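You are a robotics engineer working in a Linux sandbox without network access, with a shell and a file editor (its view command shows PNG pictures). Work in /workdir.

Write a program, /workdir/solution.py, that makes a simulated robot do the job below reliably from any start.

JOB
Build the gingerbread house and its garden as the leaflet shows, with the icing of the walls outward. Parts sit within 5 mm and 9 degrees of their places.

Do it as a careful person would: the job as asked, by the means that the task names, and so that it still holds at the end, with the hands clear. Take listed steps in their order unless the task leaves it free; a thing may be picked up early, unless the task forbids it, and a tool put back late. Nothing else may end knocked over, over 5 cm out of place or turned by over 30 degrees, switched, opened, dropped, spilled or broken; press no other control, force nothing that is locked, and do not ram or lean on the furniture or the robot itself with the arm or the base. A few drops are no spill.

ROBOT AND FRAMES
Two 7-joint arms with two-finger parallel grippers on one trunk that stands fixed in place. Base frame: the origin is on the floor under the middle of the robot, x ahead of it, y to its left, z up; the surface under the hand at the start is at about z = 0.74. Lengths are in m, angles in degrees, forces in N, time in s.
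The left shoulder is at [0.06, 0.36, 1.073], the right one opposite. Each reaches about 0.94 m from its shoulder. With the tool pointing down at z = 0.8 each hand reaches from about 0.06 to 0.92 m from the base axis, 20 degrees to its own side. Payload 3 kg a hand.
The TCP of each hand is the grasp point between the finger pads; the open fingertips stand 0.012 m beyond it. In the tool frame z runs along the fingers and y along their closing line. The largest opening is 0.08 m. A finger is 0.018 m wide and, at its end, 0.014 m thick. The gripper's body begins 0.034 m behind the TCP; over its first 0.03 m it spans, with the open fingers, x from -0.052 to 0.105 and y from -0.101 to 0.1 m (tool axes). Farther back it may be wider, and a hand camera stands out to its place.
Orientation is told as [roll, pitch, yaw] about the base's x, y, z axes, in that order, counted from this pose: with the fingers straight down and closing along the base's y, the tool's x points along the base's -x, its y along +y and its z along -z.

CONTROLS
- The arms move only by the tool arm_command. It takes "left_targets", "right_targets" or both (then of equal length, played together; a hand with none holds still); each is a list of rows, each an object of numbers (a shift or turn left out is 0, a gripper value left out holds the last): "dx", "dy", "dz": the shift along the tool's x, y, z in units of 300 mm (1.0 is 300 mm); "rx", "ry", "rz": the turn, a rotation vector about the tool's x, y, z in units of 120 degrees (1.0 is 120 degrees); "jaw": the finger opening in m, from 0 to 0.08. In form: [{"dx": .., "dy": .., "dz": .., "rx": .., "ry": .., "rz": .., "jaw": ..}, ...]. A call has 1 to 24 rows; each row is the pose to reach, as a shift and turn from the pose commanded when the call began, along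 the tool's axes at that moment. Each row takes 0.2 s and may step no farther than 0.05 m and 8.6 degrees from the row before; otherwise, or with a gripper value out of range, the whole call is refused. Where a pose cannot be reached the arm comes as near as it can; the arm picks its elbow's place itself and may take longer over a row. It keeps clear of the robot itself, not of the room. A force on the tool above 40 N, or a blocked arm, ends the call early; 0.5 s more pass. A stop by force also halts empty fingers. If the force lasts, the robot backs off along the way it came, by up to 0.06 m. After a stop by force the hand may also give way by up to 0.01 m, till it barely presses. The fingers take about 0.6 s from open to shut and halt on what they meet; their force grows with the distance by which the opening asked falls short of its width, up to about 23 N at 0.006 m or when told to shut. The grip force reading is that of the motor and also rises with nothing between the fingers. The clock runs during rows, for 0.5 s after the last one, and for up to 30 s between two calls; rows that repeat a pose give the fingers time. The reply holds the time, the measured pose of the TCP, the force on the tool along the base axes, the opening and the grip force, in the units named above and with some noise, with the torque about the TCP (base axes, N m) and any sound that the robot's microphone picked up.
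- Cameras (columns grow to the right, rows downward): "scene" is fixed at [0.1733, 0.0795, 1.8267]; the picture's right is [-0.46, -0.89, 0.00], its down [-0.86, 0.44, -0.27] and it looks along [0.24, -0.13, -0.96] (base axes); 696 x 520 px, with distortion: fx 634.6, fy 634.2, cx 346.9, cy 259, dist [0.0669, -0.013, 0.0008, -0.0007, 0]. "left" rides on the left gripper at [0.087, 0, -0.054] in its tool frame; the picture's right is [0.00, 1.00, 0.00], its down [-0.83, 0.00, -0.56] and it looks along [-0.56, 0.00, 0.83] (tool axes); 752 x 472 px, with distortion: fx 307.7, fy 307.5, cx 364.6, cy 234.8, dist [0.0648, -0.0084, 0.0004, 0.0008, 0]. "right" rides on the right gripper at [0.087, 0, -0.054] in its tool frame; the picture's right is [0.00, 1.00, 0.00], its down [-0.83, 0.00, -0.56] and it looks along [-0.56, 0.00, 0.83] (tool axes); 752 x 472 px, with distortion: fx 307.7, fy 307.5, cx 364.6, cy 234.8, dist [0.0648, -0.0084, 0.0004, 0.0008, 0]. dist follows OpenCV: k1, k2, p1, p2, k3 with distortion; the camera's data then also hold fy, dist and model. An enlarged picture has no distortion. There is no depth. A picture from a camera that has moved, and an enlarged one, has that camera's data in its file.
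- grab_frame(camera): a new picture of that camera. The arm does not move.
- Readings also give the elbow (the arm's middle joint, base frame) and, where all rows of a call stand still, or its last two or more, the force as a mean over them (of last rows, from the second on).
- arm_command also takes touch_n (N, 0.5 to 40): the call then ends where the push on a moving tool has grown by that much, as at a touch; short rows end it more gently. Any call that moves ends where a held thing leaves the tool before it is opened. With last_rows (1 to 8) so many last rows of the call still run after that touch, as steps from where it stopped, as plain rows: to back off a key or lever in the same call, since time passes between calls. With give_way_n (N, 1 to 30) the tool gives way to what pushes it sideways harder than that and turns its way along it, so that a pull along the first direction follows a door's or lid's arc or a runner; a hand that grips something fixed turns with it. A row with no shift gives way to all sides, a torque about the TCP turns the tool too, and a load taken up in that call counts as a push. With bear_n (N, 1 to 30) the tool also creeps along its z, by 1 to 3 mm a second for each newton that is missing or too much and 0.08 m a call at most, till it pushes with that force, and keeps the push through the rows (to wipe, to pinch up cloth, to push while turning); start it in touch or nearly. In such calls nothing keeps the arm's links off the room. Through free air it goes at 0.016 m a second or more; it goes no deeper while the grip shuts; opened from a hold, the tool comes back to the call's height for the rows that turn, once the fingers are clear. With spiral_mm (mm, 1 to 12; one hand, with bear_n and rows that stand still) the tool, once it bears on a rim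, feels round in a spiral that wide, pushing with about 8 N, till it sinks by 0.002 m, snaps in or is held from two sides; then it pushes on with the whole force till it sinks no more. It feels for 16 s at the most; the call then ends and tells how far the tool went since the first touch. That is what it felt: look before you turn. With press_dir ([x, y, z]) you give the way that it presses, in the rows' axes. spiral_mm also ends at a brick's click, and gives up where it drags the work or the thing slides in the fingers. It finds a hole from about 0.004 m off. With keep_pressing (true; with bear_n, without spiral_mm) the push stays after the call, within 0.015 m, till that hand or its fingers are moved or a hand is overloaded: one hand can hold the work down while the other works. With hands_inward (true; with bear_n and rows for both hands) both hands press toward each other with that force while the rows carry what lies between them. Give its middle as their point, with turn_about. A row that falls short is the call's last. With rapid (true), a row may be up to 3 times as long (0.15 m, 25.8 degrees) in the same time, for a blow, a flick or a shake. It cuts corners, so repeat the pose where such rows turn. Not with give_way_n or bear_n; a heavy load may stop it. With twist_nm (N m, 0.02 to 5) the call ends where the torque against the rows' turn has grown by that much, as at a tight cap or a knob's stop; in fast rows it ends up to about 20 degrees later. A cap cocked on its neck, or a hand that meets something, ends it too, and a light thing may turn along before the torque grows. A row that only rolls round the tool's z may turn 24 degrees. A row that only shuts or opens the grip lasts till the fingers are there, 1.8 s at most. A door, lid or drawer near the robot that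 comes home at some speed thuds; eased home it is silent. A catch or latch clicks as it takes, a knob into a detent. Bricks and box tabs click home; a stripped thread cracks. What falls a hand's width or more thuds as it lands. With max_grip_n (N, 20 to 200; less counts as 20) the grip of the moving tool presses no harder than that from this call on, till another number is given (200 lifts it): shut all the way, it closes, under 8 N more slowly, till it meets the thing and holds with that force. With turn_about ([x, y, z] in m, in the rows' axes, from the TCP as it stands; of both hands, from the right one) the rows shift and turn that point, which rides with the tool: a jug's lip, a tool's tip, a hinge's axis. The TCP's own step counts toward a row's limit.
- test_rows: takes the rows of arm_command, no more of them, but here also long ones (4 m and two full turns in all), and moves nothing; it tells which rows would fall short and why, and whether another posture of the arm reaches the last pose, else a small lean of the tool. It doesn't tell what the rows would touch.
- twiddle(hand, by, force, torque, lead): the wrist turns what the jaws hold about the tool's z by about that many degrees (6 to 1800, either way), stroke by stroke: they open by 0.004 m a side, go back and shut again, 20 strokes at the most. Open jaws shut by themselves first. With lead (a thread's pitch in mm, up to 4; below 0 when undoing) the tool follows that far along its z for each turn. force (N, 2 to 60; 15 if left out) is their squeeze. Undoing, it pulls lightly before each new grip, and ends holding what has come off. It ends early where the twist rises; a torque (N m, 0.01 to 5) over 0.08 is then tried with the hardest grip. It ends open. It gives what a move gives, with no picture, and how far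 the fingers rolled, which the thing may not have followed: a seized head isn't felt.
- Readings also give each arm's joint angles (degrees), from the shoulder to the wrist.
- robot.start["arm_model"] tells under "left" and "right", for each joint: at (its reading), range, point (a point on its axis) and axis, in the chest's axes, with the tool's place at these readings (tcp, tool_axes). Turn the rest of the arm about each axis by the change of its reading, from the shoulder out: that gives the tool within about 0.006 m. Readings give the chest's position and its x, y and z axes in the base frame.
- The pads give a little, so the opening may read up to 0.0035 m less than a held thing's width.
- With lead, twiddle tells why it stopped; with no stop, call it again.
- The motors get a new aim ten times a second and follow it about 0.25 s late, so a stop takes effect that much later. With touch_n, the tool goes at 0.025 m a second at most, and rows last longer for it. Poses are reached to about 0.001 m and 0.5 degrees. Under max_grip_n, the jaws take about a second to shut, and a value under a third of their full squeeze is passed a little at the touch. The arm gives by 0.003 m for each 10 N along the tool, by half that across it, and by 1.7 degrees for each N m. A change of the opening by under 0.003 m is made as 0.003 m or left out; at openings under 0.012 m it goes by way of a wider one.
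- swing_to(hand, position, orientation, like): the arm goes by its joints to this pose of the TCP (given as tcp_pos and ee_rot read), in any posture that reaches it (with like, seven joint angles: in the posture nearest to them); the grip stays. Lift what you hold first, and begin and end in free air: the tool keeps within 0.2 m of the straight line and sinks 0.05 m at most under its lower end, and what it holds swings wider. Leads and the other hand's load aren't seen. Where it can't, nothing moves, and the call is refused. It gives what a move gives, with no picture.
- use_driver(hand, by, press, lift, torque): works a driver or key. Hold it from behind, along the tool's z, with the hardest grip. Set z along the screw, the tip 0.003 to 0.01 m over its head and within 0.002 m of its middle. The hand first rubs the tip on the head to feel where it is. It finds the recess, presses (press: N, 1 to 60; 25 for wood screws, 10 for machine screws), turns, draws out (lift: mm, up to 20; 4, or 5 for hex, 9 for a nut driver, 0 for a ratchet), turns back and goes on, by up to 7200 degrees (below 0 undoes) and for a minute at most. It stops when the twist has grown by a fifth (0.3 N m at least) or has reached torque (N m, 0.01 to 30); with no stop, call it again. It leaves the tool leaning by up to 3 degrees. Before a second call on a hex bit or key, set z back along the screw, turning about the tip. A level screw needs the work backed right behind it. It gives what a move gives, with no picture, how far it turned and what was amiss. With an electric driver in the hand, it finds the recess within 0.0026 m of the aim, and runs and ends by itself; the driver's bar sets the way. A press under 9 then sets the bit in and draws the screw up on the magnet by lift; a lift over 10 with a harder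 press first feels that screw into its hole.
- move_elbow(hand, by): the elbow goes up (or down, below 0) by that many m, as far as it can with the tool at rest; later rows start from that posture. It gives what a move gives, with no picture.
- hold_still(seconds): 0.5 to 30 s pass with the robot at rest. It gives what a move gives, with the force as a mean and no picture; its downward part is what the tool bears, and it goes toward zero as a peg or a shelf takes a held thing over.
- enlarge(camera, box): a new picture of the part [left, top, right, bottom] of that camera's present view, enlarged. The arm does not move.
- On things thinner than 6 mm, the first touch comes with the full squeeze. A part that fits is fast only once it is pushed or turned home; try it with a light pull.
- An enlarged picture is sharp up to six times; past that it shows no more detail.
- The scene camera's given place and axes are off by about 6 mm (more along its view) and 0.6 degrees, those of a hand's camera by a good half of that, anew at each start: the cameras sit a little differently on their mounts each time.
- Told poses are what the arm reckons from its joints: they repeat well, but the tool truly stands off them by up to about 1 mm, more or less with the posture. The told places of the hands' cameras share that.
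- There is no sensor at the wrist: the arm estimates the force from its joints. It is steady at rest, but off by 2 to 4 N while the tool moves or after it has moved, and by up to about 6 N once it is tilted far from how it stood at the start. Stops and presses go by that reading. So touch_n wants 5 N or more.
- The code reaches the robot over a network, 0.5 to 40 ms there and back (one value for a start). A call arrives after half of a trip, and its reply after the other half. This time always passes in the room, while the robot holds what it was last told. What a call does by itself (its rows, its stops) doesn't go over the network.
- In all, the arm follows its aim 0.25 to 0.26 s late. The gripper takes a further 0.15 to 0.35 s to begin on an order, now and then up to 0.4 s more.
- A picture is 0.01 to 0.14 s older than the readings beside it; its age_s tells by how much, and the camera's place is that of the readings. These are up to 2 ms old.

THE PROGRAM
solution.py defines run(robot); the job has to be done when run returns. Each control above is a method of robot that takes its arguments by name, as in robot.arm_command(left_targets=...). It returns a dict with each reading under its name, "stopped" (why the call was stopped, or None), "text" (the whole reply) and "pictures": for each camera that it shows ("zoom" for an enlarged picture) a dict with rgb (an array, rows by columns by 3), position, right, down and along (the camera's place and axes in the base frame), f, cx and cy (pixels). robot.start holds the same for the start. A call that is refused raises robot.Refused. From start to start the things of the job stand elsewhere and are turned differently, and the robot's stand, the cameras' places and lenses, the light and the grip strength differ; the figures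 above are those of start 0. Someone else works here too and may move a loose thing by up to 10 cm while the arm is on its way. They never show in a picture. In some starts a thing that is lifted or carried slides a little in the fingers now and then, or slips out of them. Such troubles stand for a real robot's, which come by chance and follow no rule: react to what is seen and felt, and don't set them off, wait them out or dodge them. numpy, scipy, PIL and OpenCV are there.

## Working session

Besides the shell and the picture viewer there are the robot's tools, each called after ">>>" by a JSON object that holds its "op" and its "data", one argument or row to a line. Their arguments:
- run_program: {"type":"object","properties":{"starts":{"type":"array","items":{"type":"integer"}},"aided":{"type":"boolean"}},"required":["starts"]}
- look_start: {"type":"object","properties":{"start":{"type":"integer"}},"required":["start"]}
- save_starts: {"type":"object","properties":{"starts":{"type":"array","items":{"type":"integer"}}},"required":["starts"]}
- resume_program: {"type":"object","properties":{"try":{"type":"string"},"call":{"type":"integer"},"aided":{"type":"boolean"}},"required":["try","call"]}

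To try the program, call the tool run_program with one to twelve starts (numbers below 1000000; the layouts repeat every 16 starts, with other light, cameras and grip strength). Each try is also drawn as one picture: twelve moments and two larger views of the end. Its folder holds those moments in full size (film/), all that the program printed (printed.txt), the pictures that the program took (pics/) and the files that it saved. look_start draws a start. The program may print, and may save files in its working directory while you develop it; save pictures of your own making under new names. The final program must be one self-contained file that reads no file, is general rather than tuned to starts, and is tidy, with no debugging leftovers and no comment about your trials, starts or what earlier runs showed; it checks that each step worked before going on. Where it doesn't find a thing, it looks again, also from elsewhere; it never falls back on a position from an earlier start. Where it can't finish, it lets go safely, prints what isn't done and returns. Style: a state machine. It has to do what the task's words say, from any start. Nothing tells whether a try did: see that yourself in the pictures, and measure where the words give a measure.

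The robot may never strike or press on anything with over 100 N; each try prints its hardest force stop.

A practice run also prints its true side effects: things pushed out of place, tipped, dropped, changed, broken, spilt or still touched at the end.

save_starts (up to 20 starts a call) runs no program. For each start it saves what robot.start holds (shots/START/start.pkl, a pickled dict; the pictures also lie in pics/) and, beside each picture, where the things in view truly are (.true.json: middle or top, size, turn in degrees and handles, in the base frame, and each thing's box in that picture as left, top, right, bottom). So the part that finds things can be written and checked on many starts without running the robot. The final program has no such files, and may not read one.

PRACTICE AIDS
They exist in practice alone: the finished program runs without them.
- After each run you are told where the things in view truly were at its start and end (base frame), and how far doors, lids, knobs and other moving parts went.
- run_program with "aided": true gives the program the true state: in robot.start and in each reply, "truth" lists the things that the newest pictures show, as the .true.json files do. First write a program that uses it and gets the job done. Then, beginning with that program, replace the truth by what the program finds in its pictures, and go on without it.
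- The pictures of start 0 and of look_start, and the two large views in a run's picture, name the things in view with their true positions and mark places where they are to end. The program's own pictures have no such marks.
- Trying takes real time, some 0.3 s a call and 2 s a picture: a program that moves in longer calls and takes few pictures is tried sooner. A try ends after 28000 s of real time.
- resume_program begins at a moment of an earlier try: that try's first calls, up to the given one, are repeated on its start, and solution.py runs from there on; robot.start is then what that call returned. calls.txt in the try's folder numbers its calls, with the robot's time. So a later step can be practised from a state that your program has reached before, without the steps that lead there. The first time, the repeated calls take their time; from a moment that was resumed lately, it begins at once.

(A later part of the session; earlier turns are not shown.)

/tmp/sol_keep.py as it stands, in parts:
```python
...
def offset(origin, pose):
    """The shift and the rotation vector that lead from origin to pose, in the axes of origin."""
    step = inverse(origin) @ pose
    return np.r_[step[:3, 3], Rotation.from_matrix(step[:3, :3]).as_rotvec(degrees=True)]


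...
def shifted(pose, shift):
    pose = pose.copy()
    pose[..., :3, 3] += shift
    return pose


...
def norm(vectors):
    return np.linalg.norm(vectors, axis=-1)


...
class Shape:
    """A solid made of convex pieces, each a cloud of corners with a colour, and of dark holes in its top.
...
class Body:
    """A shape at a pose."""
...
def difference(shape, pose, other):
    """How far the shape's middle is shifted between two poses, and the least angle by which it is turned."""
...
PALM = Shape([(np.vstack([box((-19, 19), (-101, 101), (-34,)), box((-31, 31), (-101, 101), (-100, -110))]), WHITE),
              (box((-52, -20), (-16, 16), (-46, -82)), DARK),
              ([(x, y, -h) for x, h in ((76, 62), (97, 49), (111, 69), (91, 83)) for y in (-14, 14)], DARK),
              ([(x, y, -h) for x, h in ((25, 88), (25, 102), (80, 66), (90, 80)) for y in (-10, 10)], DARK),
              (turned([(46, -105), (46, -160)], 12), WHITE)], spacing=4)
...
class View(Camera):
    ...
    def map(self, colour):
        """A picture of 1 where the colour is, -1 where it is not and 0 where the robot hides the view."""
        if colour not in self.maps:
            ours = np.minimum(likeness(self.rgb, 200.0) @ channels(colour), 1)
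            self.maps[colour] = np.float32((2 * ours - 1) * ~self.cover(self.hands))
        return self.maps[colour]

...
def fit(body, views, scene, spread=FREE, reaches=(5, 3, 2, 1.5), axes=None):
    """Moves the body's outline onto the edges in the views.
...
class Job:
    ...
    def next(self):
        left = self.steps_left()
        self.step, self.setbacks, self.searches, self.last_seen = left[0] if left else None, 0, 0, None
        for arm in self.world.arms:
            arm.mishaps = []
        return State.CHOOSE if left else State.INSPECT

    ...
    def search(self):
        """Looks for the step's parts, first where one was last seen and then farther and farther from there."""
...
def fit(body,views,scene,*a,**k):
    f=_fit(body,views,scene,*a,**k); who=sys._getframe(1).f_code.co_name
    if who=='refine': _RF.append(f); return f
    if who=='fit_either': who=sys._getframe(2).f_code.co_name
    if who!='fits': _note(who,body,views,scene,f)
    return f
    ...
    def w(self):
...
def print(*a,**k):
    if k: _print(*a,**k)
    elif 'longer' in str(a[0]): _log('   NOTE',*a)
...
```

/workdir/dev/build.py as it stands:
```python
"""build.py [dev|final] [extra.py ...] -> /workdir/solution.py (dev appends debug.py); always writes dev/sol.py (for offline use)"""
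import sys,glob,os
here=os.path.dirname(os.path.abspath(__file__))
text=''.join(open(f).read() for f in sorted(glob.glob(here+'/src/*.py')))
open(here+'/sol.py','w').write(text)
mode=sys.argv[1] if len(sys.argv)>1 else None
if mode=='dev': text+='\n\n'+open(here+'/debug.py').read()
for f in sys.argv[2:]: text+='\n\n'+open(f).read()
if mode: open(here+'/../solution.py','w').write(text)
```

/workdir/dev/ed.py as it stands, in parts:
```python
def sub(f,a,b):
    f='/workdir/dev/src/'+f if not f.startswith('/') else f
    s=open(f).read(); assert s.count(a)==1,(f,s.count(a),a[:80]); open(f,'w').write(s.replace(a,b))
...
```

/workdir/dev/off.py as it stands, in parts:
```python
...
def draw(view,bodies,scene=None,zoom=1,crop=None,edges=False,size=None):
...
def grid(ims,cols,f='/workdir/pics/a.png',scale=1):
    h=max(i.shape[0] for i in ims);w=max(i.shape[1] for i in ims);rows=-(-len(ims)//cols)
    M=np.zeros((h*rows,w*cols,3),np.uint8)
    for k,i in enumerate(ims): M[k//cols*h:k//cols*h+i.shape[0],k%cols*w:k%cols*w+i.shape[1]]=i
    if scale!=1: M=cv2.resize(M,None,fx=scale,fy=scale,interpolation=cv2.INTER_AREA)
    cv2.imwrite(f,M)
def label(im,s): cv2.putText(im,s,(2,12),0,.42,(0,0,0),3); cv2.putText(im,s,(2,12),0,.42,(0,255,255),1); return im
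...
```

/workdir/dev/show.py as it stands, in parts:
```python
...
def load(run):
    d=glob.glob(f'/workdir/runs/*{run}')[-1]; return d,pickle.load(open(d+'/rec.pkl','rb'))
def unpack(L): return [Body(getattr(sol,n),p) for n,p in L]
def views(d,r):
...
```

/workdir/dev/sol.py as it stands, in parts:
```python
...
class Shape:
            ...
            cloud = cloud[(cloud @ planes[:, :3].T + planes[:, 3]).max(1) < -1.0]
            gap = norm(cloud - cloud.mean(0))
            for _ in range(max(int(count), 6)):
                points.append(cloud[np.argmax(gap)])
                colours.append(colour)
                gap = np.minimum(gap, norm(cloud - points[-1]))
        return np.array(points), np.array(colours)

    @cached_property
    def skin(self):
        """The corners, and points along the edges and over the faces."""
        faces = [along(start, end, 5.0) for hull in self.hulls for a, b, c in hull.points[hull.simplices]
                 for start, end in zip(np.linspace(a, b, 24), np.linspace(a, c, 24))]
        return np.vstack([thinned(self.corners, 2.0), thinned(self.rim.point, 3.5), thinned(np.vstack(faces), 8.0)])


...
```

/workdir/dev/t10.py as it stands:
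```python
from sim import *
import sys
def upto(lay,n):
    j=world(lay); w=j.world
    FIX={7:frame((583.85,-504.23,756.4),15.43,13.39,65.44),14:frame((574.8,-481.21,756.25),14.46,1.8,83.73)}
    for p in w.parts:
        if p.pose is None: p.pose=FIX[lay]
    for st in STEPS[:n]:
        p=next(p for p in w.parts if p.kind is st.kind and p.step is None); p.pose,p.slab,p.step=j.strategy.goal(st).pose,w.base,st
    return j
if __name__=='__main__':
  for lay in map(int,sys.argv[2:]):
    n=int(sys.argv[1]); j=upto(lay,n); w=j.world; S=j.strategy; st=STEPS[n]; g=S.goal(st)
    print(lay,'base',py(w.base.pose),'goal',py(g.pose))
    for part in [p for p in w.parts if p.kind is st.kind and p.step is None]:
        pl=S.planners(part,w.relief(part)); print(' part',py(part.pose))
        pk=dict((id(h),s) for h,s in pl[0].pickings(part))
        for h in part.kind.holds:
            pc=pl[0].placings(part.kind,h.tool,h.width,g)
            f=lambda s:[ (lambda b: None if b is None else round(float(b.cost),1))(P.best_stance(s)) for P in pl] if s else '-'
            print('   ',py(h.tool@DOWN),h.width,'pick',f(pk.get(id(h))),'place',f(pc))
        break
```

```bash
cd /workdir; for s in 48 50; do grep -A9 " DRAG call" runs/024_start$s/log.txt | grep -v "fit_part\|anchor\|follow" | cut -c1-330 | head -24; done; cat dev/t12.py; ls /tmp/stuck*; cat dev/kin.py | head -90
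```

```text
6 DRAG call 559 clock 880
   #388 approach STICK v[563] q=0.63/0.63 d=[ 0.3  0.1 -0.1  0.1  0.   0. ] T [ 0.4 -0.8  0.2] 120
   STOP 566 arm_command row 6 (right hand): the force on the tool passed its limit at 40 N (the readings are from after the stop); the commanded pose is now the measured one [array([-2.1,  0.1,  0.3]), array([-2.3,  0. ,  0.8])]
6 STUDY call 567 clock 906
   #389 refine STICK v[570, 574] q=0.91/0.82 d=[  0.1  -0.3  -3.  180.   -0.   -0.1] T [ 0.5 -0.7 -0.1] 120
      at [ 471.5 -174.3  747.1  153.3   89.9  -22.9] rivals [(0.91, 180)]
6 PLAN call 574 clock 916
   cpu 8.7
6 DRAG call 574 clock 916
   #390 approach STICK v[578] q=0.63/0.63 d=[ 0.1  0.4 -0.5 -0.1  0.1 -0. ] T [-0.1 -0.4  0. ] 120
6 STUDY call 582 clock 942
   #391 refine STICK v[586, 589] q=0.90/1.00 d=[  0.1  -0.7   2.3 180.    0.    0.4] T [ 0.1 -0.4  0. ] 120
      at [ 573.9 -166.6  747.  -172.3   89.8 -168.4] rivals [(0.92, 180)]
6 PLAN call 589 clock 953
   sugar stick right cost 6.4 w 14 hold [  9.   0.  40. 180. -90.   0.] gap 7 tool [ 613.9 -163.9  755.8   -0.     0.2    3.9]
6 PICK call 589 clock 953
   #392 approach STICK v[593] q=1.00/1.00 d=[-0.1 -0.  -1.1 -0.   0.  -0. ] T [ 1.2 -0.3 -0.1] 120
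   opening 13.0 squeeze 15 width 14
17 DRAG call 1089 clock 1770
   #625 approach RED_GUMDROP v[1093] q=1.00/1.00 d=[ 0.1 -0.   0.1  0.  -0.1 -0. ]
   STOP 1096 arm_command row 6 (right hand): the force on the tool passed its limit at 40 N (the readings are from after the stop); the commanded pose is now the measured one [array([-0.1,  0.4, -1.2]), array([ 0.6,  0.6, -0.7])]
17 STUDY call 1097 clock 1789
   #626 refine RED_GUMDROP v[1101, 1105] q=0.71/0.42 d=[-1.  -1.3  0.1 -0.1 -0.   1.4]
      at [ 596.7 -251.6  739.7   -0.     0.1   12. ] rivals [(0.59, 92), (0.58, 180)]
17 PLAN call 1105 clock 1800
   red gumdrop right cost 7.4 w 17.5 hold [ 0.  0. 21.  0. 30.  0.] gap 7 tool [ 596.7 -251.5  760.7   -0.1   29.9  -93. ]
17 PICK call 1105 clock 1800
   #627 approach RED_GUMDROP v[1111] q=0.85/0.85 d=[-0.6  0.4  0.1  0.1  0.  -0. ]
from t10 import *
import warnings; warnings.filterwarnings('ignore')
lay=int(sys.argv[1].split('stuck')[1].split('_')[0])
R,parts,loads,stance=pickle.load(open(sys.argv[1],'rb')); j=world(lay); w=j.world; w.rig.readings=R
for p,(pose,_) in zip(w.parts,parts): p.pose=pose
for a,(i,h) in zip(w.arms,loads): a.load=w.parts[i] if i is not False else None; a.held=h
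for a in w.arms: print(a.name,py(a.tool@DOWN),a.joints,a.load and a.load.kind.name)
a=next(a for a in w.arms if a.load); P=w.planner(a); pts=P.hand_points()
def show(q):
    tool=a.chain.forward(q[None])[0][0]; print('slack',P.slack(q[None],True),a.chain.low,a.chain.high)
    for lift in P.LIFTS:
        q2=a.chain.follow(q,raised(tool,lift)) if lift else q
        if q2 is None: print(lift,'none',a.chain.solve(raised(tool,lift),q[None],False)); break
        q=q2; print(lift,q,P.relief.clearance(moved(raised(tool,lift),pts),24),P.slack(q[None],True))
show(a.joints); print('stance',py(stance[1]@DOWN)); show(stance[4])
/tmp/stuck11_35.pkl
/tmp/stuck11_36.pkl
/tmp/stuck11_37.pkl
/tmp/stuck14_37.pkl
/tmp/stuck14_38.pkl
/tmp/stuck14_39.pkl
/tmp/stuck15_37.pkl
/tmp/stuck15_38.pkl
/tmp/stuck15_39.pkl
/tmp/stuck1_38.pkl
/tmp/stuck1_39.pkl
/tmp/stuck1_40.pkl
/tmp/stuck2_36.pkl
/tmp/stuck2_37.pkl
/tmp/stuck2_38.pkl
/tmp/stuck5_17.pkl
/tmp/stuck5_18.pkl
/tmp/stuck5_19.pkl
/tmp/stuck5_21.pkl
/tmp/stuck7_38.pkl
/tmp/stuck7_39.pkl
/tmp/stuck7_40.pkl
/tmp/stuck7_42.pkl
/tmp/stuck7_43.pkl
/tmp/stuck7_44.pkl
/tmp/stuck7_47.pkl
/tmp/stuck7_48.pkl
/tmp/stuck7_49.pkl
"""kinematic dry run of the whole job on the surveyed layouts (no vision)"""
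from sim import *
from multiprocessing import Pool
import io,contextlib
def one(lay):
    j=world(lay); w=j.world; rig=w.rig; rig.readings=dict(rig.readings); out=[]; n=[0]
    def put(arm,q):
        T=arm.chain.forward(q[None])[0][0]; R=rig.readings; R[arm.name+'_joint angles']=q; R[arm.name+'_tcp_pos']=T[:3,3]/1000; R[arm.name+'_ee_rot']=py(T@DOWN)[3:]; n[0]+=1
    def glide(arm,goal,pace=20,touch=None,lead=None):
        q=arm.chain.follow(arm.joints,goal)
        if q is None:
            q,_=arm.chain.solve(goal,arm.joints[None],False); q=q[0]; m=offset(arm.chain.forward(q[None])[0][0],goal)
            if norm(m)>3: out.append('!glide'); return False
        put(arm,q); return True
    def grip(arm,o): rig.readings[arm.name+'_grip_width']=max(o,0)/1000; rig.readings[arm.name+'_gripper_force']=0
    def pinch(arm,o): grip(arm,o-1); rig.readings[arm.name+'_gripper_force']=9; arm.pinched=arm.opening
    class V(Camera):
        def fill(s,*a): return 1,1
    def look(arm,*a): c=arm.camera(arm.tool); c.__class__=V; return c
    Arm.glide,Arm.swing,Arm.grip,Arm.pinch,Arm.look=glide,lambda a,q:put(a,q) or True,grip,pinch,look
    sol.fit=lambda b,*a,**k:Fit(b.pose,1,1,None); sol.refine=lambda k,p,*a:Fit(p,1,1,None)
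    for a in w.arms: put(a,a.joints)
    def command(arm,rows,**k):
        r=rows[-1]; glide(arm,arm.tool@twist(np.array([r[x] for x in('dx','dy','dz','rx','ry','rz')])*(300,300,300,120,120,120)))
    Arm.command=command
    FIX={7:frame((583.85,-504.23,756.4),15.43,13.39,65.44),14:frame((574.8,-481.21,756.25),14.46,1.8,83.73)}
    for p in w.parts:
        if p.pose is None: p.pose=FIX[lay]
        elif p.kind is LOLLY and not p.slab and abs(p.pose[2,1])>.9: p.pose=frame((*p.pose[:2,3],745),rx=90,rz=heading(p.pose[:3,2])+90)
        elif 'gum' in p.kind.name and angle(p.pose[:3,2],UP)>120: p.pose=frame((*p.centre[:2],749),ry=91.8)
    ex=World.examine
    def examine(*a):
        v=ex(*a)
        if len(v)<3: out.append(f'W{len(v)-1}')
        return v
    World.examine=examine
    st=State.NEXT; j.surveyed=True; t0=time.process_time()
    while st is not State.DONE:
        t=time.process_time(); s0=st
        try: st=getattr(j,st.name.lower())()
        except Setback as e:
            out.append(f'[{s0.name}:{e}]'); pickle.dump((rig.readings,[(p.pose,p.step is not None) for p in w.parts],[(a.load is not None and w.parts.index(a.load),a.held) for a in w.arms],j.stance and tuple(j.stance)),open(f'/tmp/stuck{lay}_{len(out)}.pkl','wb')); j.setbacks+=4; st=State.RECOVER
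            if j.setbacks>9:
                p=j.candidates()[0]; p.pose,p.slab,p.step=j.strategy.goal(j.step).pose,w.base,j.step; st=State.NEXT
                for a in w.arms: a.load=None
                if s0 is State.PARK: break
        if s0 is State.NEXT and j.step: out.append(f'{[s is j.step for s in STEPS].index(True)}:')
        if s0 is State.PLAN and st is State.PICK: r=j.route; out.append(f'{r.arm.name[0]}{r.cost:.1f}'+('' if r.target.step else f'>({j.part.kind.name[:5]}{"H"*bool(r.target.slab)})'))
        if s0 is State.DRAG: out.append('DRAG')
        if st is State.INSPECT: st=State.PARK
        if time.process_time()-t>12: out.append(f'({s0.name} {time.process_time()-t:.0f}s)')
    print(lay,' '.join(out).replace(': ',':'),f'| moves {n[0]} cpu {time.process_time()-t0:.0f}',flush=True)
if __name__=='__main__':
    with Pool(2,maxtasksperchild=1) as P: P.map(one,[int(a) for a in sys.argv[1:]] or range(16),1)
```

```bash
cd /workdir; grep -E "approach .* q=0\.[0-3]" runs/02[1-4]_*/log.txt | cut -c1-150; echo; grep -c "" dev/kin.out; cut -c1-600 dev/kin.out | grep "no grip" | sed 's/.* 13:/13:/' | cut -c1-330; cat dev/sim.py | head -40; cat dev/t10.py
```

```text
runs/024_start52/log.txt:   #503 approach LOLLIPOP v[752] q=0.39/0.39 d=[-0.5 -0.1 -0.1 -0.2  0.   0.5]

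16
13:r3.8 14:r5.7>(red g) r6.3 15:r6.4 16:r5.1 17:[PLAN:no grip would bring the part to its place] [PLAN:no grip would bring the part to its place] [PLAN:no grip would bring the part to its place] 18:l3.2 19:r7.7 | moves 355 cpu 116
13:r1.8 14:r6.5 15:r3.9>(green) r6.6 16:[PLAN:no grip would bring the part to its place] [PLAN:no grip would bring the part to its place] [PLAN:no grip would bring the part to its place] 17:r6.3 18:l2.8 19:l4.8 | moves 349 cpu 119
13:r3.3 14:r3.1>(red g) (PLAN 16s) r6.7 15:r8.3>(green) r6.9 16:[PLAN:no grip would bring the part to its place] [PLAN:no grip would bring the part to its place] [PLAN:no grip would bring the part to its place] 17:[PLAN:no grip would bring the part to its place] [PLAN:no grip would bring the part to its place] [PLAN:no grip woul
13:r2.4 14:r6.5 15:r7.2 16:[PLAN:no grip would bring the part to its place] [PLAN:no grip would bring the part to its place] [PLAN:no grip would bring the part to its place] 17:r3.4 18:l2.7 19:r4.5 | moves 335 cpu 130
13:r6.1 14:r6.4 15:r6.6 16:l3.3 17:[PLAN:no grip would bring the part to its place] [PLAN:no grip would bring the part to its place] [PLAN:no grip would bring the part to its place] 18:l2.8 19:r3.9 | moves 339 cpu 136
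13:r2.0 14:r6.8 15:r6.6 16:r4.8 17:[PLAN:no grip would bring the part to its place] [PLAN:no grip would bring the part to its place] [PLAN:no grip would bring the part to its place] 18:l2.9 19:l5.6 | moves 335 cpu 121
"""offline worlds from the survey-only runs 021/022"""
from off import *
import glob,sol
class Fake:
    class Refused(Exception): pass
def world(lay):
    d=glob.glob(f'/workdir/runs/02[12]_start{32+lay}')[0]; R=pickle.load(open(d+'/rec.pkl','rb'))
    r=Fake(); r.start=R['start']; j=Job(r); w=j.world
    for s,(n,p) in zip(w.slabs,R['slabs']): s.pose=p
    w.leaflets=[Body(LEAFLET,p) for n,p in R['leaflets']]
    kinds={k.name:k for k,_ in RACK_PARTS+BOARD_PARTS}
    for i,((n,p,_),h) in enumerate(zip(R['parts'],R['homes'])):
        w.parts.append(Part(kinds[n],(w.rack if i<10 else w.board) if h else None,p))
    if os.path.exists('/workdir/dev/refined.pkl'):
        for i,p in pickle.load(open('/workdir/dev/refined.pkl','rb'))[lay].items(): w.parts[i].pose=p
    return j
def topview(w,size=1.0,x=(250,800),y=(-650,250)):
    im=np.zeros((int((x[1]-x[0])*size),int((y[1]-y[0])*size),3),np.uint8)+40
    col={GINGER:(30,80,160),WOOD:(120,170,210),RED:(0,0,255),GREEN:(0,200,0),YELLOW:(0,230,255),WHITE:(230,230,230),STRIPED:(200,120,255),0:(60,60,60),DARK:(0,0,0)}
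    P=[(moved(b.pose,c),k) for b in w.leaflets+w.scene() for c,k in zip(b.shape.pieces,b.shape.colours)]
    for c,k in sorted(P,key=lambda e:e[0][:,2].max()):
        cv2.fillConvexPoly(im,cv2.convexHull(np.int32(np.c_[y[1]-c[:,1],x[1]-c[:,0]]*size)),col[k])
    return im
if __name__=='__main__':
    ims=[]
    for lay in range(16):
        w=world(lay).world; ims.append(label(topview(w,.5,(250,800),(-620,180)),str(lay)))
        print(lay,[p.kind.name for p in w.parts if p.pose is None],[f'{p.kind.name[:3]}:{p.centre[2]-740:.0f}/{angle(p.pose[:3,2],UP):.0f}' for p in w.parts[14:] if p.pose is not None])
    grid(ims,4)
from sim import *
import sys
def upto(lay,n):
    j=world(lay); w=j.world
    FIX={7:frame((583.85,-504.23,756.4),15.43,13.39,65.44),14:frame((574.8,-481.21,756.25),14.46,1.8,83.73)}
    for p in w.parts:
        if p.pose is None: p.pose=FIX[lay]
    for st in STEPS[:n]:
        p=next(p for p in w.parts if p.kind is st.kind and p.step is None); p.pose,p.slab,p.step=j.strategy.goal(st).pose,w.base,st
    return j
if __name__=='__main__':
  for lay in map(int,sys.argv[2:]):
    n=int(sys.argv[1]); j=upto(lay,n); w=j.world; S=j.strategy; st=STEPS[n]; g=S.goal(st)
    print(lay,'base',py(w.base.pose),'goal',py(g.pose))
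    for part in [p for p in w.parts if p.kind is st.kind and p.step is None]:
        pl=S.planners(part,w.relief(part)); print(' part',py(part.pose))
        pk=dict((id(h),s) for h,s in pl[0].pickings(part))
        for h in part.kind.holds:
            pc=pl[0].placings(part.kind,h.tool,h.width,g)
            f=lambda s:[ (lambda b: None if b is None else round(float(b.cost),1))(P.best_stance(s)) for P in pl] if s else '-'
            print('   ',py(h.tool@DOWN),h.width,'pick',f(pk.get(id(h))),'place',f(pc))
        break
```

```bash
cd /workdir/dev; python - <<'E'
from show import *
d,R=load('024_start52')
r=[r for r in R['rec'] if r['who']=='fit_part' and r['name']=='GABLE'][0]
ims=[cv2.resize(np.uint8(np.clip(v.rgb,0,255)),None,fx=1,fy=1) for v in views(d,r)]
d,R=load('024_start59')
r=[r for r in R['rec'] if r['who']=='fit_part' and r['name']=='GABLE'][0]
ims+=[np.uint8(np.clip(v.rgb,0,255)) for v in views(d,r)]
grid(ims,2)
E
```

```text
(no output)
```

View /workdir/pics/a.png

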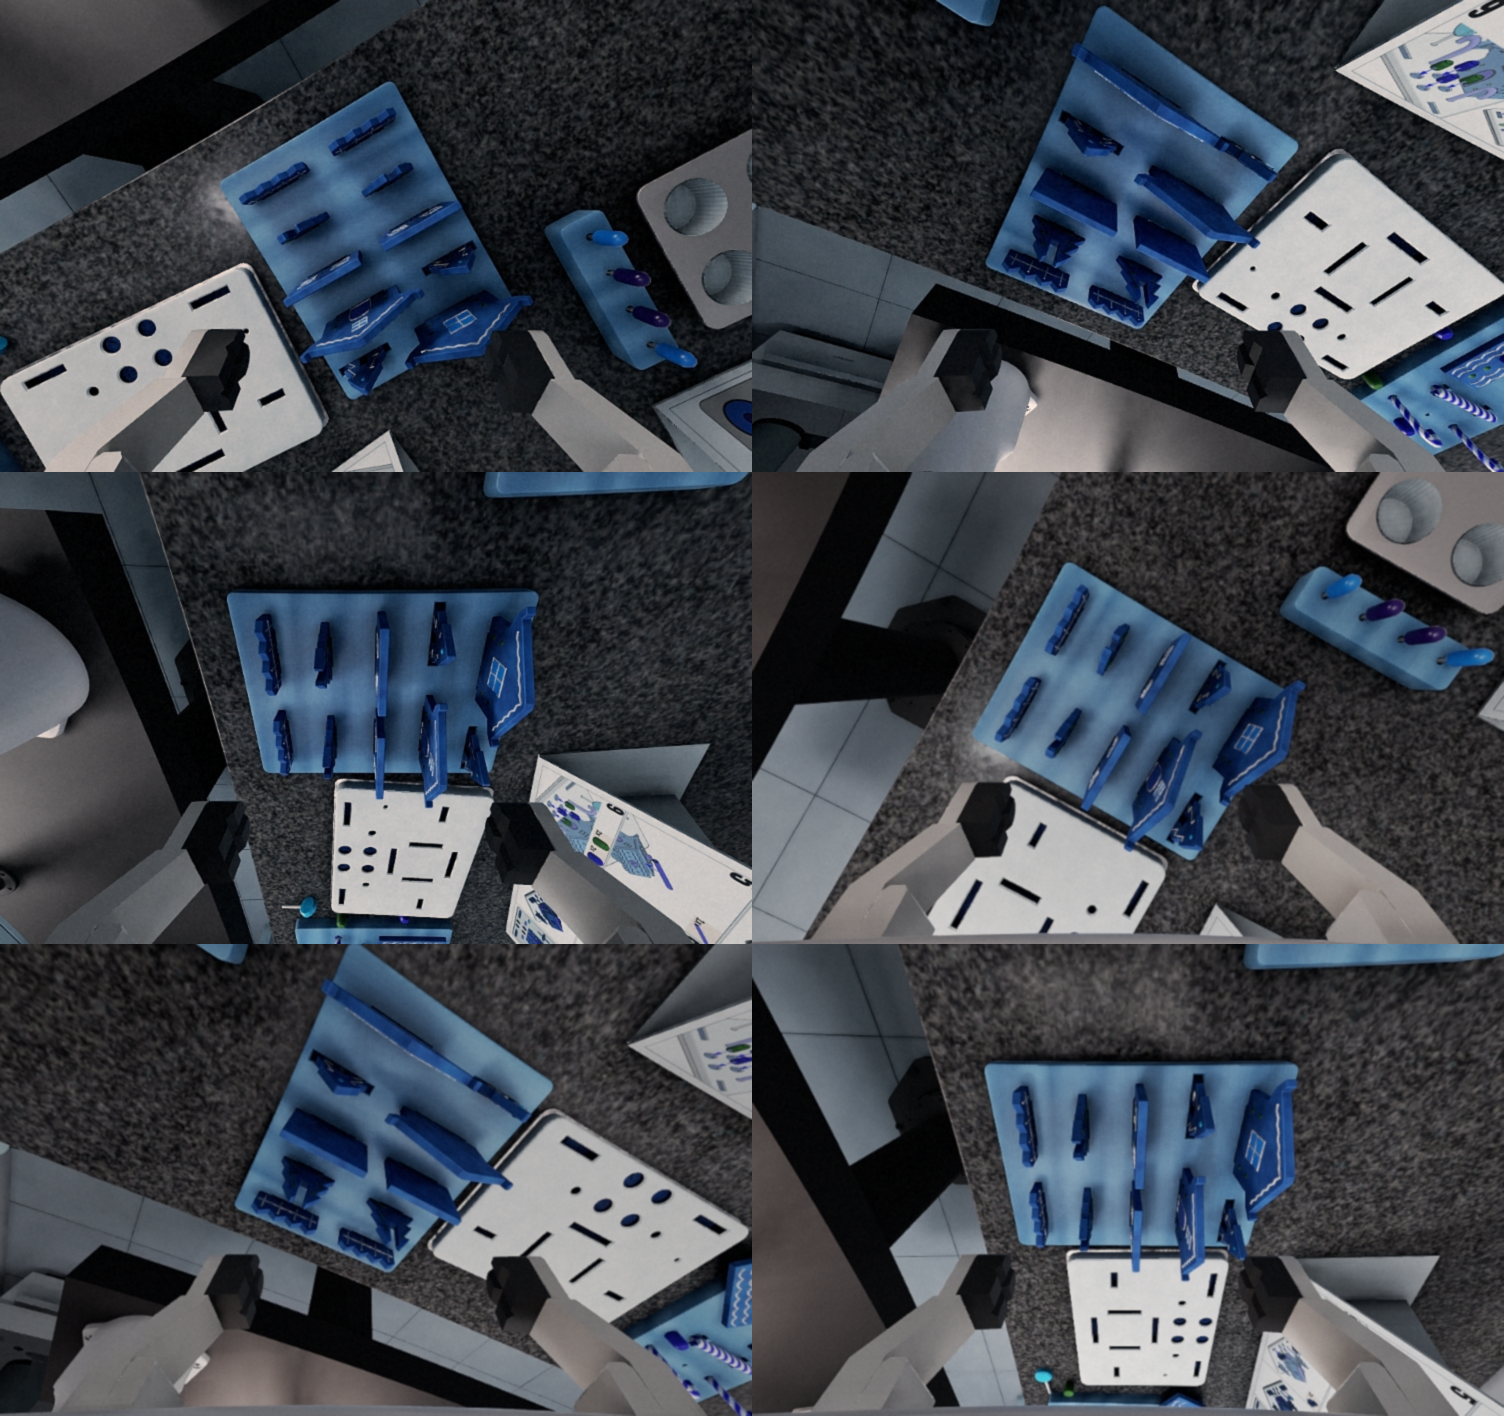

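```bash
cd /workdir/dev; cp -r src src_bak5; cat ed.py; python - <<'E'
from ed import *
sub('20_shapes','''    @cached_property
    def skin(self):''','''    def squashed(self, axis, ratio):
        """The shape as it is when pressed to a share of its width along an axis."""
        return Shape([(corners + (ratio - 1) * np.outer((corners - self.centre) @ axis, axis), colour)
                      for corners, colour in zip(self.pieces, self.colours)], spins=len(self.spins))

    @cached_property
    def skin(self):''')
E
python build.py; cat > t15.py <<'E'
"""replay of the slip test with squashed shapes"""
from show import *
import re
from multiprocessing import Pool
def one(run):
    d,R=load(run); out=[]; ratio={}; cur=None; T={}
    for l in open(d+'/log.txt'):
        if m:=re.search(r'opening ([\d.]+) squeeze (\d+) width ([\d.]+)',l): cur=min(1,(float(m[1])+.03*float(m[2]))/float(m[3]))
        if m:=re.match(r'   #(\d+) has_slipped',l): ratio[int(m[1])]=cur
    for k in sorted(ratio)[::2]:
        r=R['rec'][k]; v=views(d,r)[0]; sc=unpack(r['scene']); sh=getattr(sol,r['name'])
        tool=min((b.pose for b in v.hands if b.shape is PALM),key=lambda p:norm(p[:3,3]-r['start'][:3,3]))
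        tool=shifted(tool,0); ax=r['start'][:3,:3].T@tool[:3,1]; b=Body(sh.squashed(ax,ratio[k]),r['start'])
        n=fit(b,[v],sc,(0.5,0.4,0.5,0.4,0.6,0.4),(2.5,1.5),tool); f=fit(b,[v],sc,(4,0.6,4,1,10,1),(8,5,3,2,1.5),tool)
        out.append(dict(run=run,k=k,name=r['name'],state=r['state'],step=r['step'],ratio=ratio[k],old=(r['q'],R['rec'][k+1]['q']),new=(n.quality,f.quality),diff=difference(sh,f.pose,r['start']),start=r['start'],pose=f.pose,ax=ax))
    return out
if __name__=='__main__':
    with Pool(2) as P: res=sum(P.map(one,[g.split('/')[-1] for g in sorted(glob.glob('/workdir/runs/024_*'))]),[])
    pickle.dump(res,open('/tmp/slips.pkl','wb'))
E
time OMP_NUM_THREADS=1 python t15.py; python - <<'E'
import pickle,numpy as np
R=pickle.load(open('/tmp/slips.pkl','rb'))
for n in sorted({r['name'] for r in R}):
    L=[r for r in R if r['name']==n]; o=np.array([r['old'] for r in L]); w=np.array([r['new'] for r in L])
    print(n,len(L),'old',np.percentile(o[:,0],[10,50]).round(2),(o[:,1]>o[:,0]+.15).sum(),'new',np.percentile(w[:,0],[10,50]).round(2),(w[:,1]>w[:,0]+.15).sum())
    print('    ',' '.join(f"{r['run'][-2:]}#{r['k']}{r['state'][0]}:{r['new'][0]:.2f}>{r['new'][1]:.2f}({r['diff'][0]:.0f},{r['diff'][1]:.0f})" for r in L if r['new'][1]>r['new'][0]+.15 and (r['diff'][0]>2.5 or r['diff'][1]>5)))
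E
```

```text
def sub(f,a,b):
    f='/workdir/dev/src/'+f if not f.startswith('/') else f
    s=open(f).read(); assert s.count(a)==1,(f,s.count(a),a[:80]); open(f,'w').write(s.replace(a,b))
def between(f,a,z,b):
    """replace from the start of a up to the start of z (or the end if z is None)"""
    f='/workdir/dev/src/'+f
    s=open(f).read(); assert s.count(a)==1,(f,s.count(a),a); i=s.index(a); j=len(s) if z is None else s.index(z,i+1); open(f,'w').write(s[:i]+b+s[j:])Traceback (most recent call last):
  File "<stdin>", line 2, in <module>
  File "/workdir/dev/ed.py", line 3, in sub
    s=open(f).read(); assert s.count(a)==1,(f,s.count(a),a[:80]); open(f,'w').write(s.replace(a,b))
      ~~~~^^^
FileNotFoundError: [Errno 2] No such file or directory: '/workdir/dev/src/20_shapes'
multiprocessing.pool.RemoteTraceback: 
"""
Traceback (most recent call last):
  File "/workdir/dev/t15.py", line 13, in one
    tool=shifted(tool,0); ax=r['start'][:3,:3].T@tool[:3,1]; b=Body(sh.squashed(ax,ratio[k]),r['start'])
                                                                    ^^^^^^^^^^^
AttributeError: 'Shape' object has no attribute 'squashed'
"""

The above exception was the direct cause of the following exception:

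Traceback (most recent call last):
  File "/workdir/dev/t15.py", line 18, in <module>
    with Pool(2) as P: res=sum(P.map(one,[g.split('/')[-1] for g in sorted(glob.glob('/workdir/runs/024_*'))]),[])
                               ~~~~~^^^^^^^^^^^^^^^^^^^^^^^^^^^^^^^^^^^^^^^^^^^^^^^^^^^^^^^^^^^^^^^^^^^^^^^^^^
AttributeError: 'Shape' object has no attribute 'squashed'

real	0m1.576s
user	0m1.664s
sys	0m0.133s
Traceback (most recent call last):
  File "<stdin>", line 2, in <module>
FileNotFoundError: [Errno 2] No such file or directory: '/tmp/slips.pkl'
```

```bash
cd /workdir/dev; cat > ed.py <<'E'
import glob
def path(f): return f if f.startswith('/') else glob.glob('/workdir/dev/src/'+f+'*')[0]
def sub(f,a,b):
    f=path(f); s=open(f).read(); assert s.count(a)==1,(f,s.count(a),a[:80]); open(f,'w').write(s.replace(a,b))
def between(f,a,z,b):
    """replace from the start of a up to the start of z (or the end if z is None)"""
    f=path(f); s=open(f).read(); assert s.count(a)==1,(f,s.count(a),a); i=s.index(a); j=len(s) if z is None else s.index(z,i+1); open(f,'w').write(s[:i]+b+s[j:])
E
python - <<'E'
from ed import *
sub('20','''    @cached_property
    def skin(self):''','''    def squashed(self, axis, ratio):
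        """The shape as it is when pressed to a share of its width along an axis."""
        return Shape([(corners + (ratio - 1) * np.outer((corners - self.centre) @ axis, axis), colour)
                      for corners, colour in zip(self.pieces, self.colours)], spins=len(self.spins))

    @cached_property
    def skin(self):''')
E
python build.py; cat > t16.py <<'E'
import pickle,numpy as np
R=pickle.load(open('/tmp/slips.pkl','rb'))
for n in sorted({r['name'] for r in R}):
    L=[r for r in R if r['name']==n]; o=np.array([r['old'] for r in L]); w=np.array([r['new'] for r in L])
    print(n,len(L),'old',np.percentile(o[:,0],[10,50]).round(2),(o[:,1]>o[:,0]+.15).sum(),'new',np.percentile(w[:,0],[10,50]).round(2),(w[:,1]>w[:,0]+.15).sum())
    print('    ',' '.join(f"{r['run'][-2:]}#{r['k']}{r['state'][0]}:{r['new'][0]:.2f}>{r['new'][1]:.2f}({r['diff'][0]:.0f},{r['diff'][1]:.0f})" for r in L if r['new'][1]>r['new'][0]+.15 and (r['diff'][0]>2.5 or r['diff'][1]>5)))
E
time OMP_NUM_THREADS=1 python t15.py; python t16.py
```

```text
CANE 123 old [0.57 0.78] 37 new [0.57 0.79] 31
     48#581a:0.77>1.00(2,6) 48#629a:0.72>0.96(9,7) 49#282a:0.49>0.68(4,7) 49#298a:0.55>0.90(13,11) 49#302s:0.37>0.64(11,13) 50#495a:0.48>0.98(9,7) 50#511a:0.77>0.95(8,4) 50#515s:0.61>0.95(15,28) 50#519a:0.74>1.00(7,4) 50#539s:0.71>0.88(15,25) 50#543a:0.76>0.95(8,4) 51#706a:0.54>1.00(10,13) 51#722a:0.68>1.00(10,10) 51#726s:0.51>1.00(10,18) 51#730a:0.58>1.00(12,10) 51#742a:0.73>0.94(7,3) 51#746a:0.57>1.00(8,9) 51#750s:0.57>1.00(10,16) 51#754a:0.68>1.00(11,9) 51#766a:0.57>0.94(9,6) 51#770a:0.52>1.00(10,7) 52#602a:0.79>0.96(8,9) 52#618a:0.70>0.91(6,9) 52#622s:0.67>1.00(10,9) 52#626a:0.54>0.70(2,6) 52#642a:0.70>0.91(4,9) 52#646s:0.63>0.97(9,7) 56#300a:0.64>1.00(4,9) 56#306a:0.65>0.87(2,6) 56#312a:0.66>0.95(6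,10)
FENCE 59 old [0.61 0.77] 29 new [0.86 0.96] 0
     
GABLE 67 old [0.51 0.8 ] 31 new [0.86 0.92] 1
     56#62a:0.85>1.00(6,2)
GREEN_GUMDROP 53 old [0.16 0.52] 19 new [0.26 0.55] 21
     48#669a:0.35>0.75(3,2) 48#681a:0.27>0.68(7,18) 48#685a:0.38>0.59(5,3) 48#689s:0.36>0.64(4,3) 48#715s:0.14>0.64(5,2) 48#725a:0.57>0.76(5,38) 48#745s:0.08>0.74(7,7) 48#769s:0.26>0.54(8,12) 50#587a:0.46>0.75(4,15) 51#876s:0.26>0.50(7,0) 52#670a:0.56>0.88(4,16) 52#674s:0.55>0.91(3,2) 52#678a:0.38>0.74(3,1) 52#690a:0.50>0.81(4,7) 52#694a:0.45>0.84(3,8) 52#698s:0.55>0.79(3,0) 52#702a:0.57>0.82(7,4) 56#404s:0.58>0.86(2,7)
LOLLIPOP 104 old [0.19 0.46] 26 new [0.21 0.57] 9
     51#286a:0.52>0.93(4,7) 51#298a:0.55>0.89(5,8) 51#302a:0.50>0.74(4,4) 51#306s:0.51>0.70(4,4) 51#508a:0.57>0.77(7,17) 51#524a:0.72>0.91(5,5) 54#256a:0.57>0.95(4,7) 54#571s:0.72>0.93(3,6)
LOWER_TREE 51 old [0.63 0.73] 9 new [0.69 0.84] 3
     49#163s:0.63>0.81(15,26) 49#187s:0.65>0.85(14,27) 50#204s:0.63>0.82(8,13)
RED_GUMDROP 38 old [0.32 0.67] 7 new [0.33 0.65] 8
     49#370a:0.63>0.82(4,8) 50#573s:0.62>0.89(3,1) 51#788a:0.41>0.72(5,13) 51#808s:0.39>0.74(3,2) 51#812a:0.50>0.66(4,1) 52#762s:0.64>0.81(1,6)
ROOF 33 old [0.44 0.61] 7 new [0.39 0.76] 14
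     48#351a:0.36>0.89(6,2) 48#355a:0.32>0.84(6,2) 48#377a:0.53>0.86(5,1) 48#381a:0.52>0.90(5,1) 50#132a:0.52>0.73(5,2) 50#136a:0.45>0.72(5,2) 51#168a:0.60>0.86(5,2) 51#172a:0.55>0.79(5,2) 52#326a:0.37>0.88(6,2) 52#330a:0.36>0.89(6,2) 52#352a:0.54>0.87(6,1) 52#356a:0.53>0.82(6,1) 56#138a:0.68>0.90(5,0) 56#142a:0.66>0.90(5,0)
STICK 10 old [0.27 0.37] 2 new [0.3  0.36] 3
     49#134a:0.30>0.48(16,19) 49#146a:0.25>0.49(11,13) 52#366a:0.31>0.48(13,12)
UPPER_TREE 51 old [0.68 0.91] 0 new [0.77 0.9 ] 2
     
WALL 94 old [0.51 0.7 ] 47 new [0.82 0.92] 1
     56#116s:0.62>0.80(9,4)
real	0m29.321s
user	0m50.979s
sys	0m1.157s
```

```bash
cd /workdir/dev; cat > t17.py <<'E'
from show import *
S=pickle.load(open('/tmp/slips.pkl','rb')); ims=[]
for a in sys.argv[1:]:
    run,k=a.split('#'); s=next(s for s in S if s['run'].endswith(run) and s['k']==int(k)); d,R=load(s['run']); r=R['rec'][s['k']]; v=views(d,r)[0]
    sh=getattr(sol,r['name']).squashed(s['ax'],s['ratio'])
    for p,q in ((s['start'],s['new'][0]),(s['pose'],s['new'][1])):
        b=Body(sh,p); ims.append(label(draw(v,[b],unpack(r['scene']),crop=b,size=380),f"{a} r{s['ratio']:.2f} q{q:.2f} {offset(s['start'],p).round().astype(int)}"))
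grid(ims,4)
E
python t17.py 48#351 52#326 51#706 50#495 48#715 52#678 51#286 49#134
```

```text
(no output)
```

View /workdir/pics/a.png

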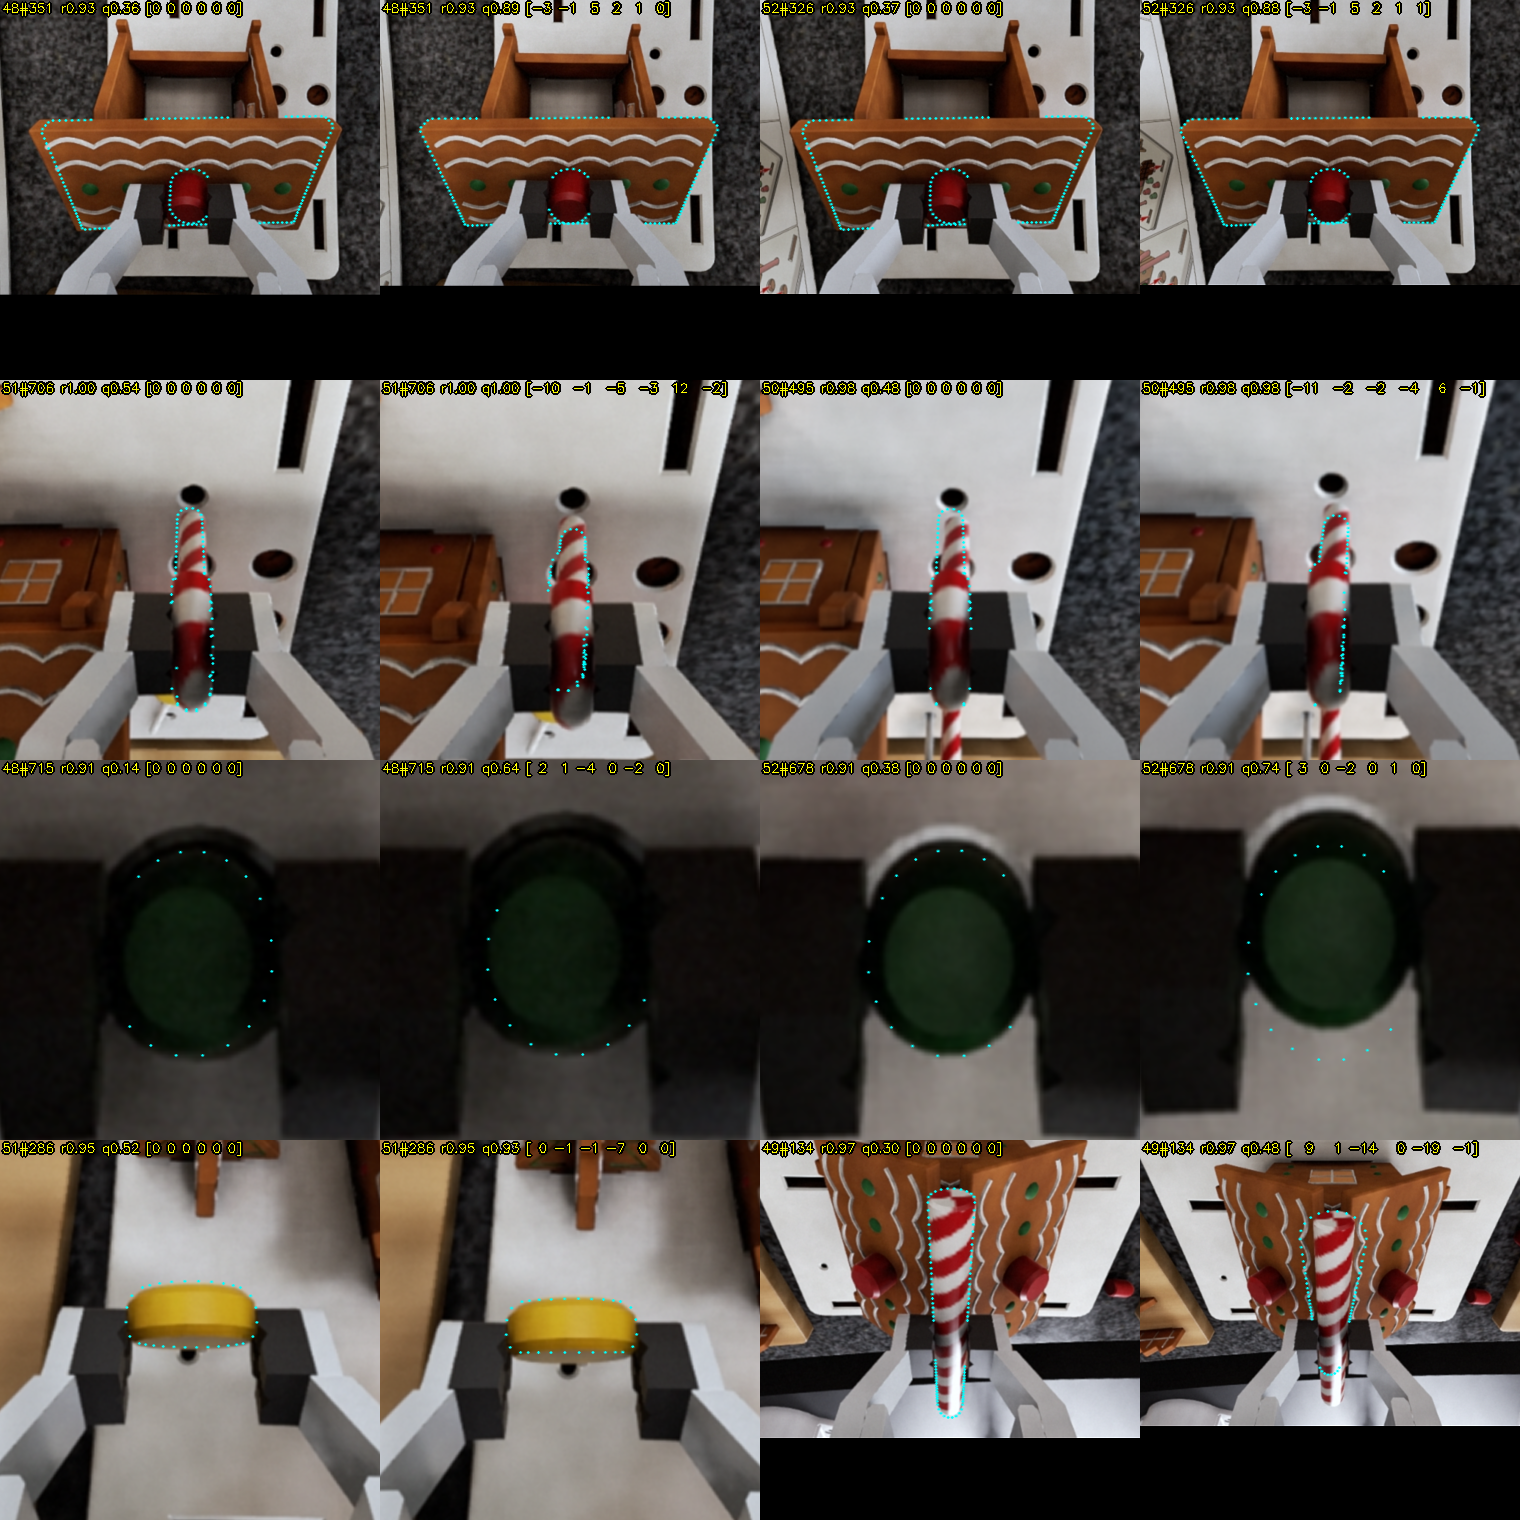

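```bash
cd /workdir/dev; cat > t18.py <<'E'
from show import *
import re
S=pickle.load(open('/tmp/slips.pkl','rb')); seen=set()
for s in S:
    if s['name']!=sys.argv[1] or (s['run'],s['step'],s['ratio']) in seen: continue
    seen.add((s['run'],s['step'],s['ratio'])); d,R=load(s['run']); r=R['rec'][s['k']]; v=views(d,r)[0]; sc=unpack(r['scene'])
    for l in open(d+'/log.txt'):
        if 'opening' in l and 'squeeze' in l: o=l.split()
        if l.startswith(f"   #{s['k']} "): break
    rs=np.arange(.84,1.03,.02); q=[fit(Body(getattr(sol,r['name']).squashed(s['ax'],x),r['start']),[v],sc,(.5,.4,.5,.4,.6,.4),(2.5,1.5)).quality for x in rs]
    print(s['run'][-2:],s['step'],o[1],o[3],s['ax'].round(1),'pred',round(s['ratio'],2),'best',rs[np.argmax(q)].round(2),np.round(q,2))
E
python t18.py ROOF
```

```text
48 4 18.2 13 [0. 1. 0.] pred 0.93 best 0.94 [0.43 0.42 0.45 0.78 0.86 0.91 0.91 0.8  0.39 0.35]
48 5 18.2 14 [-0. -1. -0.] pred 0.93 best 0.94 [0.3  0.33 0.47 0.66 0.86 0.88 0.83 0.65 0.36 0.25]
49 4 19.0 5 [-0.  1. -0.] pred 0.96 best 0.96 [0.44 0.4  0.41 0.42 0.73 0.82 0.9  0.89 0.72 0.42]
49 5 19.0 6 [-0. -1. -0.] pred 0.96 best 0.96 [0.31 0.3  0.34 0.34 0.76 0.85 0.88 0.83 0.65 0.31]
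50 4 18.6 9 [-0.  1. -0.] pred 0.94 best 0.96 [0.45 0.42 0.39 0.56 0.75 0.83 0.87 0.76 0.59 0.55]
50 5 18.4 10 [-0. -1. -0.] pred 0.93 best 0.96 [0.24 0.26 0.25 0.63 0.76 0.78 0.83 0.68 0.46 0.23]
51 4 18.4 10 [-0.  1. -0.] pred 0.93 best 0.96 [0.44 0.41 0.41 0.57 0.76 0.83 0.87 0.8  0.54 0.43]
51 5 18.4 9 [-0. -1. -0.] pred 0.93 best 0.96 [0.26 0.27 0.27 0.53 0.78 0.85 0.87 0.77 0.48 0.27]
52 4 18.1 15 [-0.  1. -0.] pred 0.93 best 0.96 [0.43 0.43 0.44 0.76 0.86 0.86 0.88 0.71 0.4  0.35]
52 5 18.1 13 [-0. -1. -0.] pred 0.92 best 0.94 [0.31 0.32 0.61 0.75 0.86 0.87 0.82 0.7  0.45 0.27]
54 4 18.4 12 [0. 1. 0.] pred 0.94 best 0.94 [0.41 0.4  0.42 0.6  0.77 0.89 0.89 0.72 0.59 0.42]
54 5 18.4 12 [ 0.  1. -0.] pred 0.94 best 0.96 [0.22 0.22 0.23 0.6  0.66 0.7  0.8  0.63 0.41 0.24]
56 4 18.7 6 [-0.  1. -0.] pred 0.94 best 0.96 [0.43 0.45 0.44 0.59 0.75 0.87 0.95 0.83 0.51 0.37]
56 5 18.7 6 [-0.  1. -0.] pred 0.94 best 0.98 [0.41 0.46 0.45 0.45 0.71 0.78 0.84 0.85 0.81 0.75]
59 4 18.0 14 [ 0. -1.  0.] pred 0.92 best 0.92 [0.26 0.28 0.31 0.79 0.87 0.86 0.84 0.69 0.54 0.24]
59 5 18.0 13 [0. 1. 0.] pred 0.92 best 0.94 [0.46 0.48 0.49 0.82 0.86 0.97 0.95 0.82 0.57 0.41]
```

```bash
cd /workdir/dev; for n in WALL GABLE RED_GUMDROP LOLLIPOP; do python t18.py $n | awk '{for(i=1;i<=NF;i++){if($i=="pred")p=$(i+1); if($i=="best")b=$(i+1)}; printf "%s/%s:%s>%s ", $3,$4,p,b}'; echo; echo; done
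```

```text
6.1/24:0.85>0.86 6.8/26:0.95>0.88 7.6/8:0.98>1.02 7.2/16:0.96>0.9 7.1/20:0.96>0.98 6.9/18:0.93>0.94 6.8/24:0.94>0.94 6.8/24:0.94>0.92 5.9/27:0.84>0.84 5.9/13:0.79>0.86 7.2/22:0.98>0.98 6.5/22:0.9>0.92 7.4/17:0.99>0.94 7.4/17:0.99>0.94 6.2/25:0.87>0.88 6.6/23:0.91>0.92 

6.1/27:0.86>0.86 5.9/9:0.77>0.84 6.7/28:0.94>0.88 7.2/16:0.96>0.96 7.6/8:0.98>0.96 7.0/23:0.96>0.94 7.0/22:0.96>0.86 6.7/26:0.94>0.92 6.8/24:0.94>0.94 6.3/14:0.84>0.86 6.7/28:0.94>0.86 6.8/22:0.93>0.88 6.8/15:0.91>0.9 7.0/17:0.94>0.96 7.4/9:0.96>0.94 6.4/24:0.89>0.88 6.8/25:0.94>0.94 

15.5/13:0.91>1.0 15.7/9:0.91>0.96 16.3/6:0.94>0.88 15.7/10:0.91>0.92 16.0/7:0.93>1.02 16.1/7:0.93>0.96 16.1/8:0.93>0.98 15.5/13:0.91>0.94 15.2/14:0.89>0.96 15.5/12:0.91>0.84 15.5/10:0.9>0.98 16.0/5:0.92>1.02 16.4/4:0.94>0.94 15.4/11:0.9>0.84 15.4/13:0.9>0.92 

28.1/6:0.97>0.9 28.1/6:0.97>0.94 27.7/9:0.95>1.0 27.6/11:0.95>0.96 8.8/18:0.93>0.9 8.7/18:0.92>0.84 8.8/13:0.92>1.0 27.6/8:0.95>0.94 27.7/8:0.95>0.92 8.7/19:0.93>0.96 8.7/17:0.92>0.98 8.4/21:0.9>0.86 8.6/17:0.91>0.86 8.9/23:0.96>0.98 8.9/21:0.95>0.88 8.9/19:0.95>1.0 27.4/11:0.95>0.92 9.4/14:0.98>0.92 9.0/18:0.95>0.88 9.4/13:0.98>0.92 27.2/12:0.94>0.98 27.4/11:0.95>0.84 
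```

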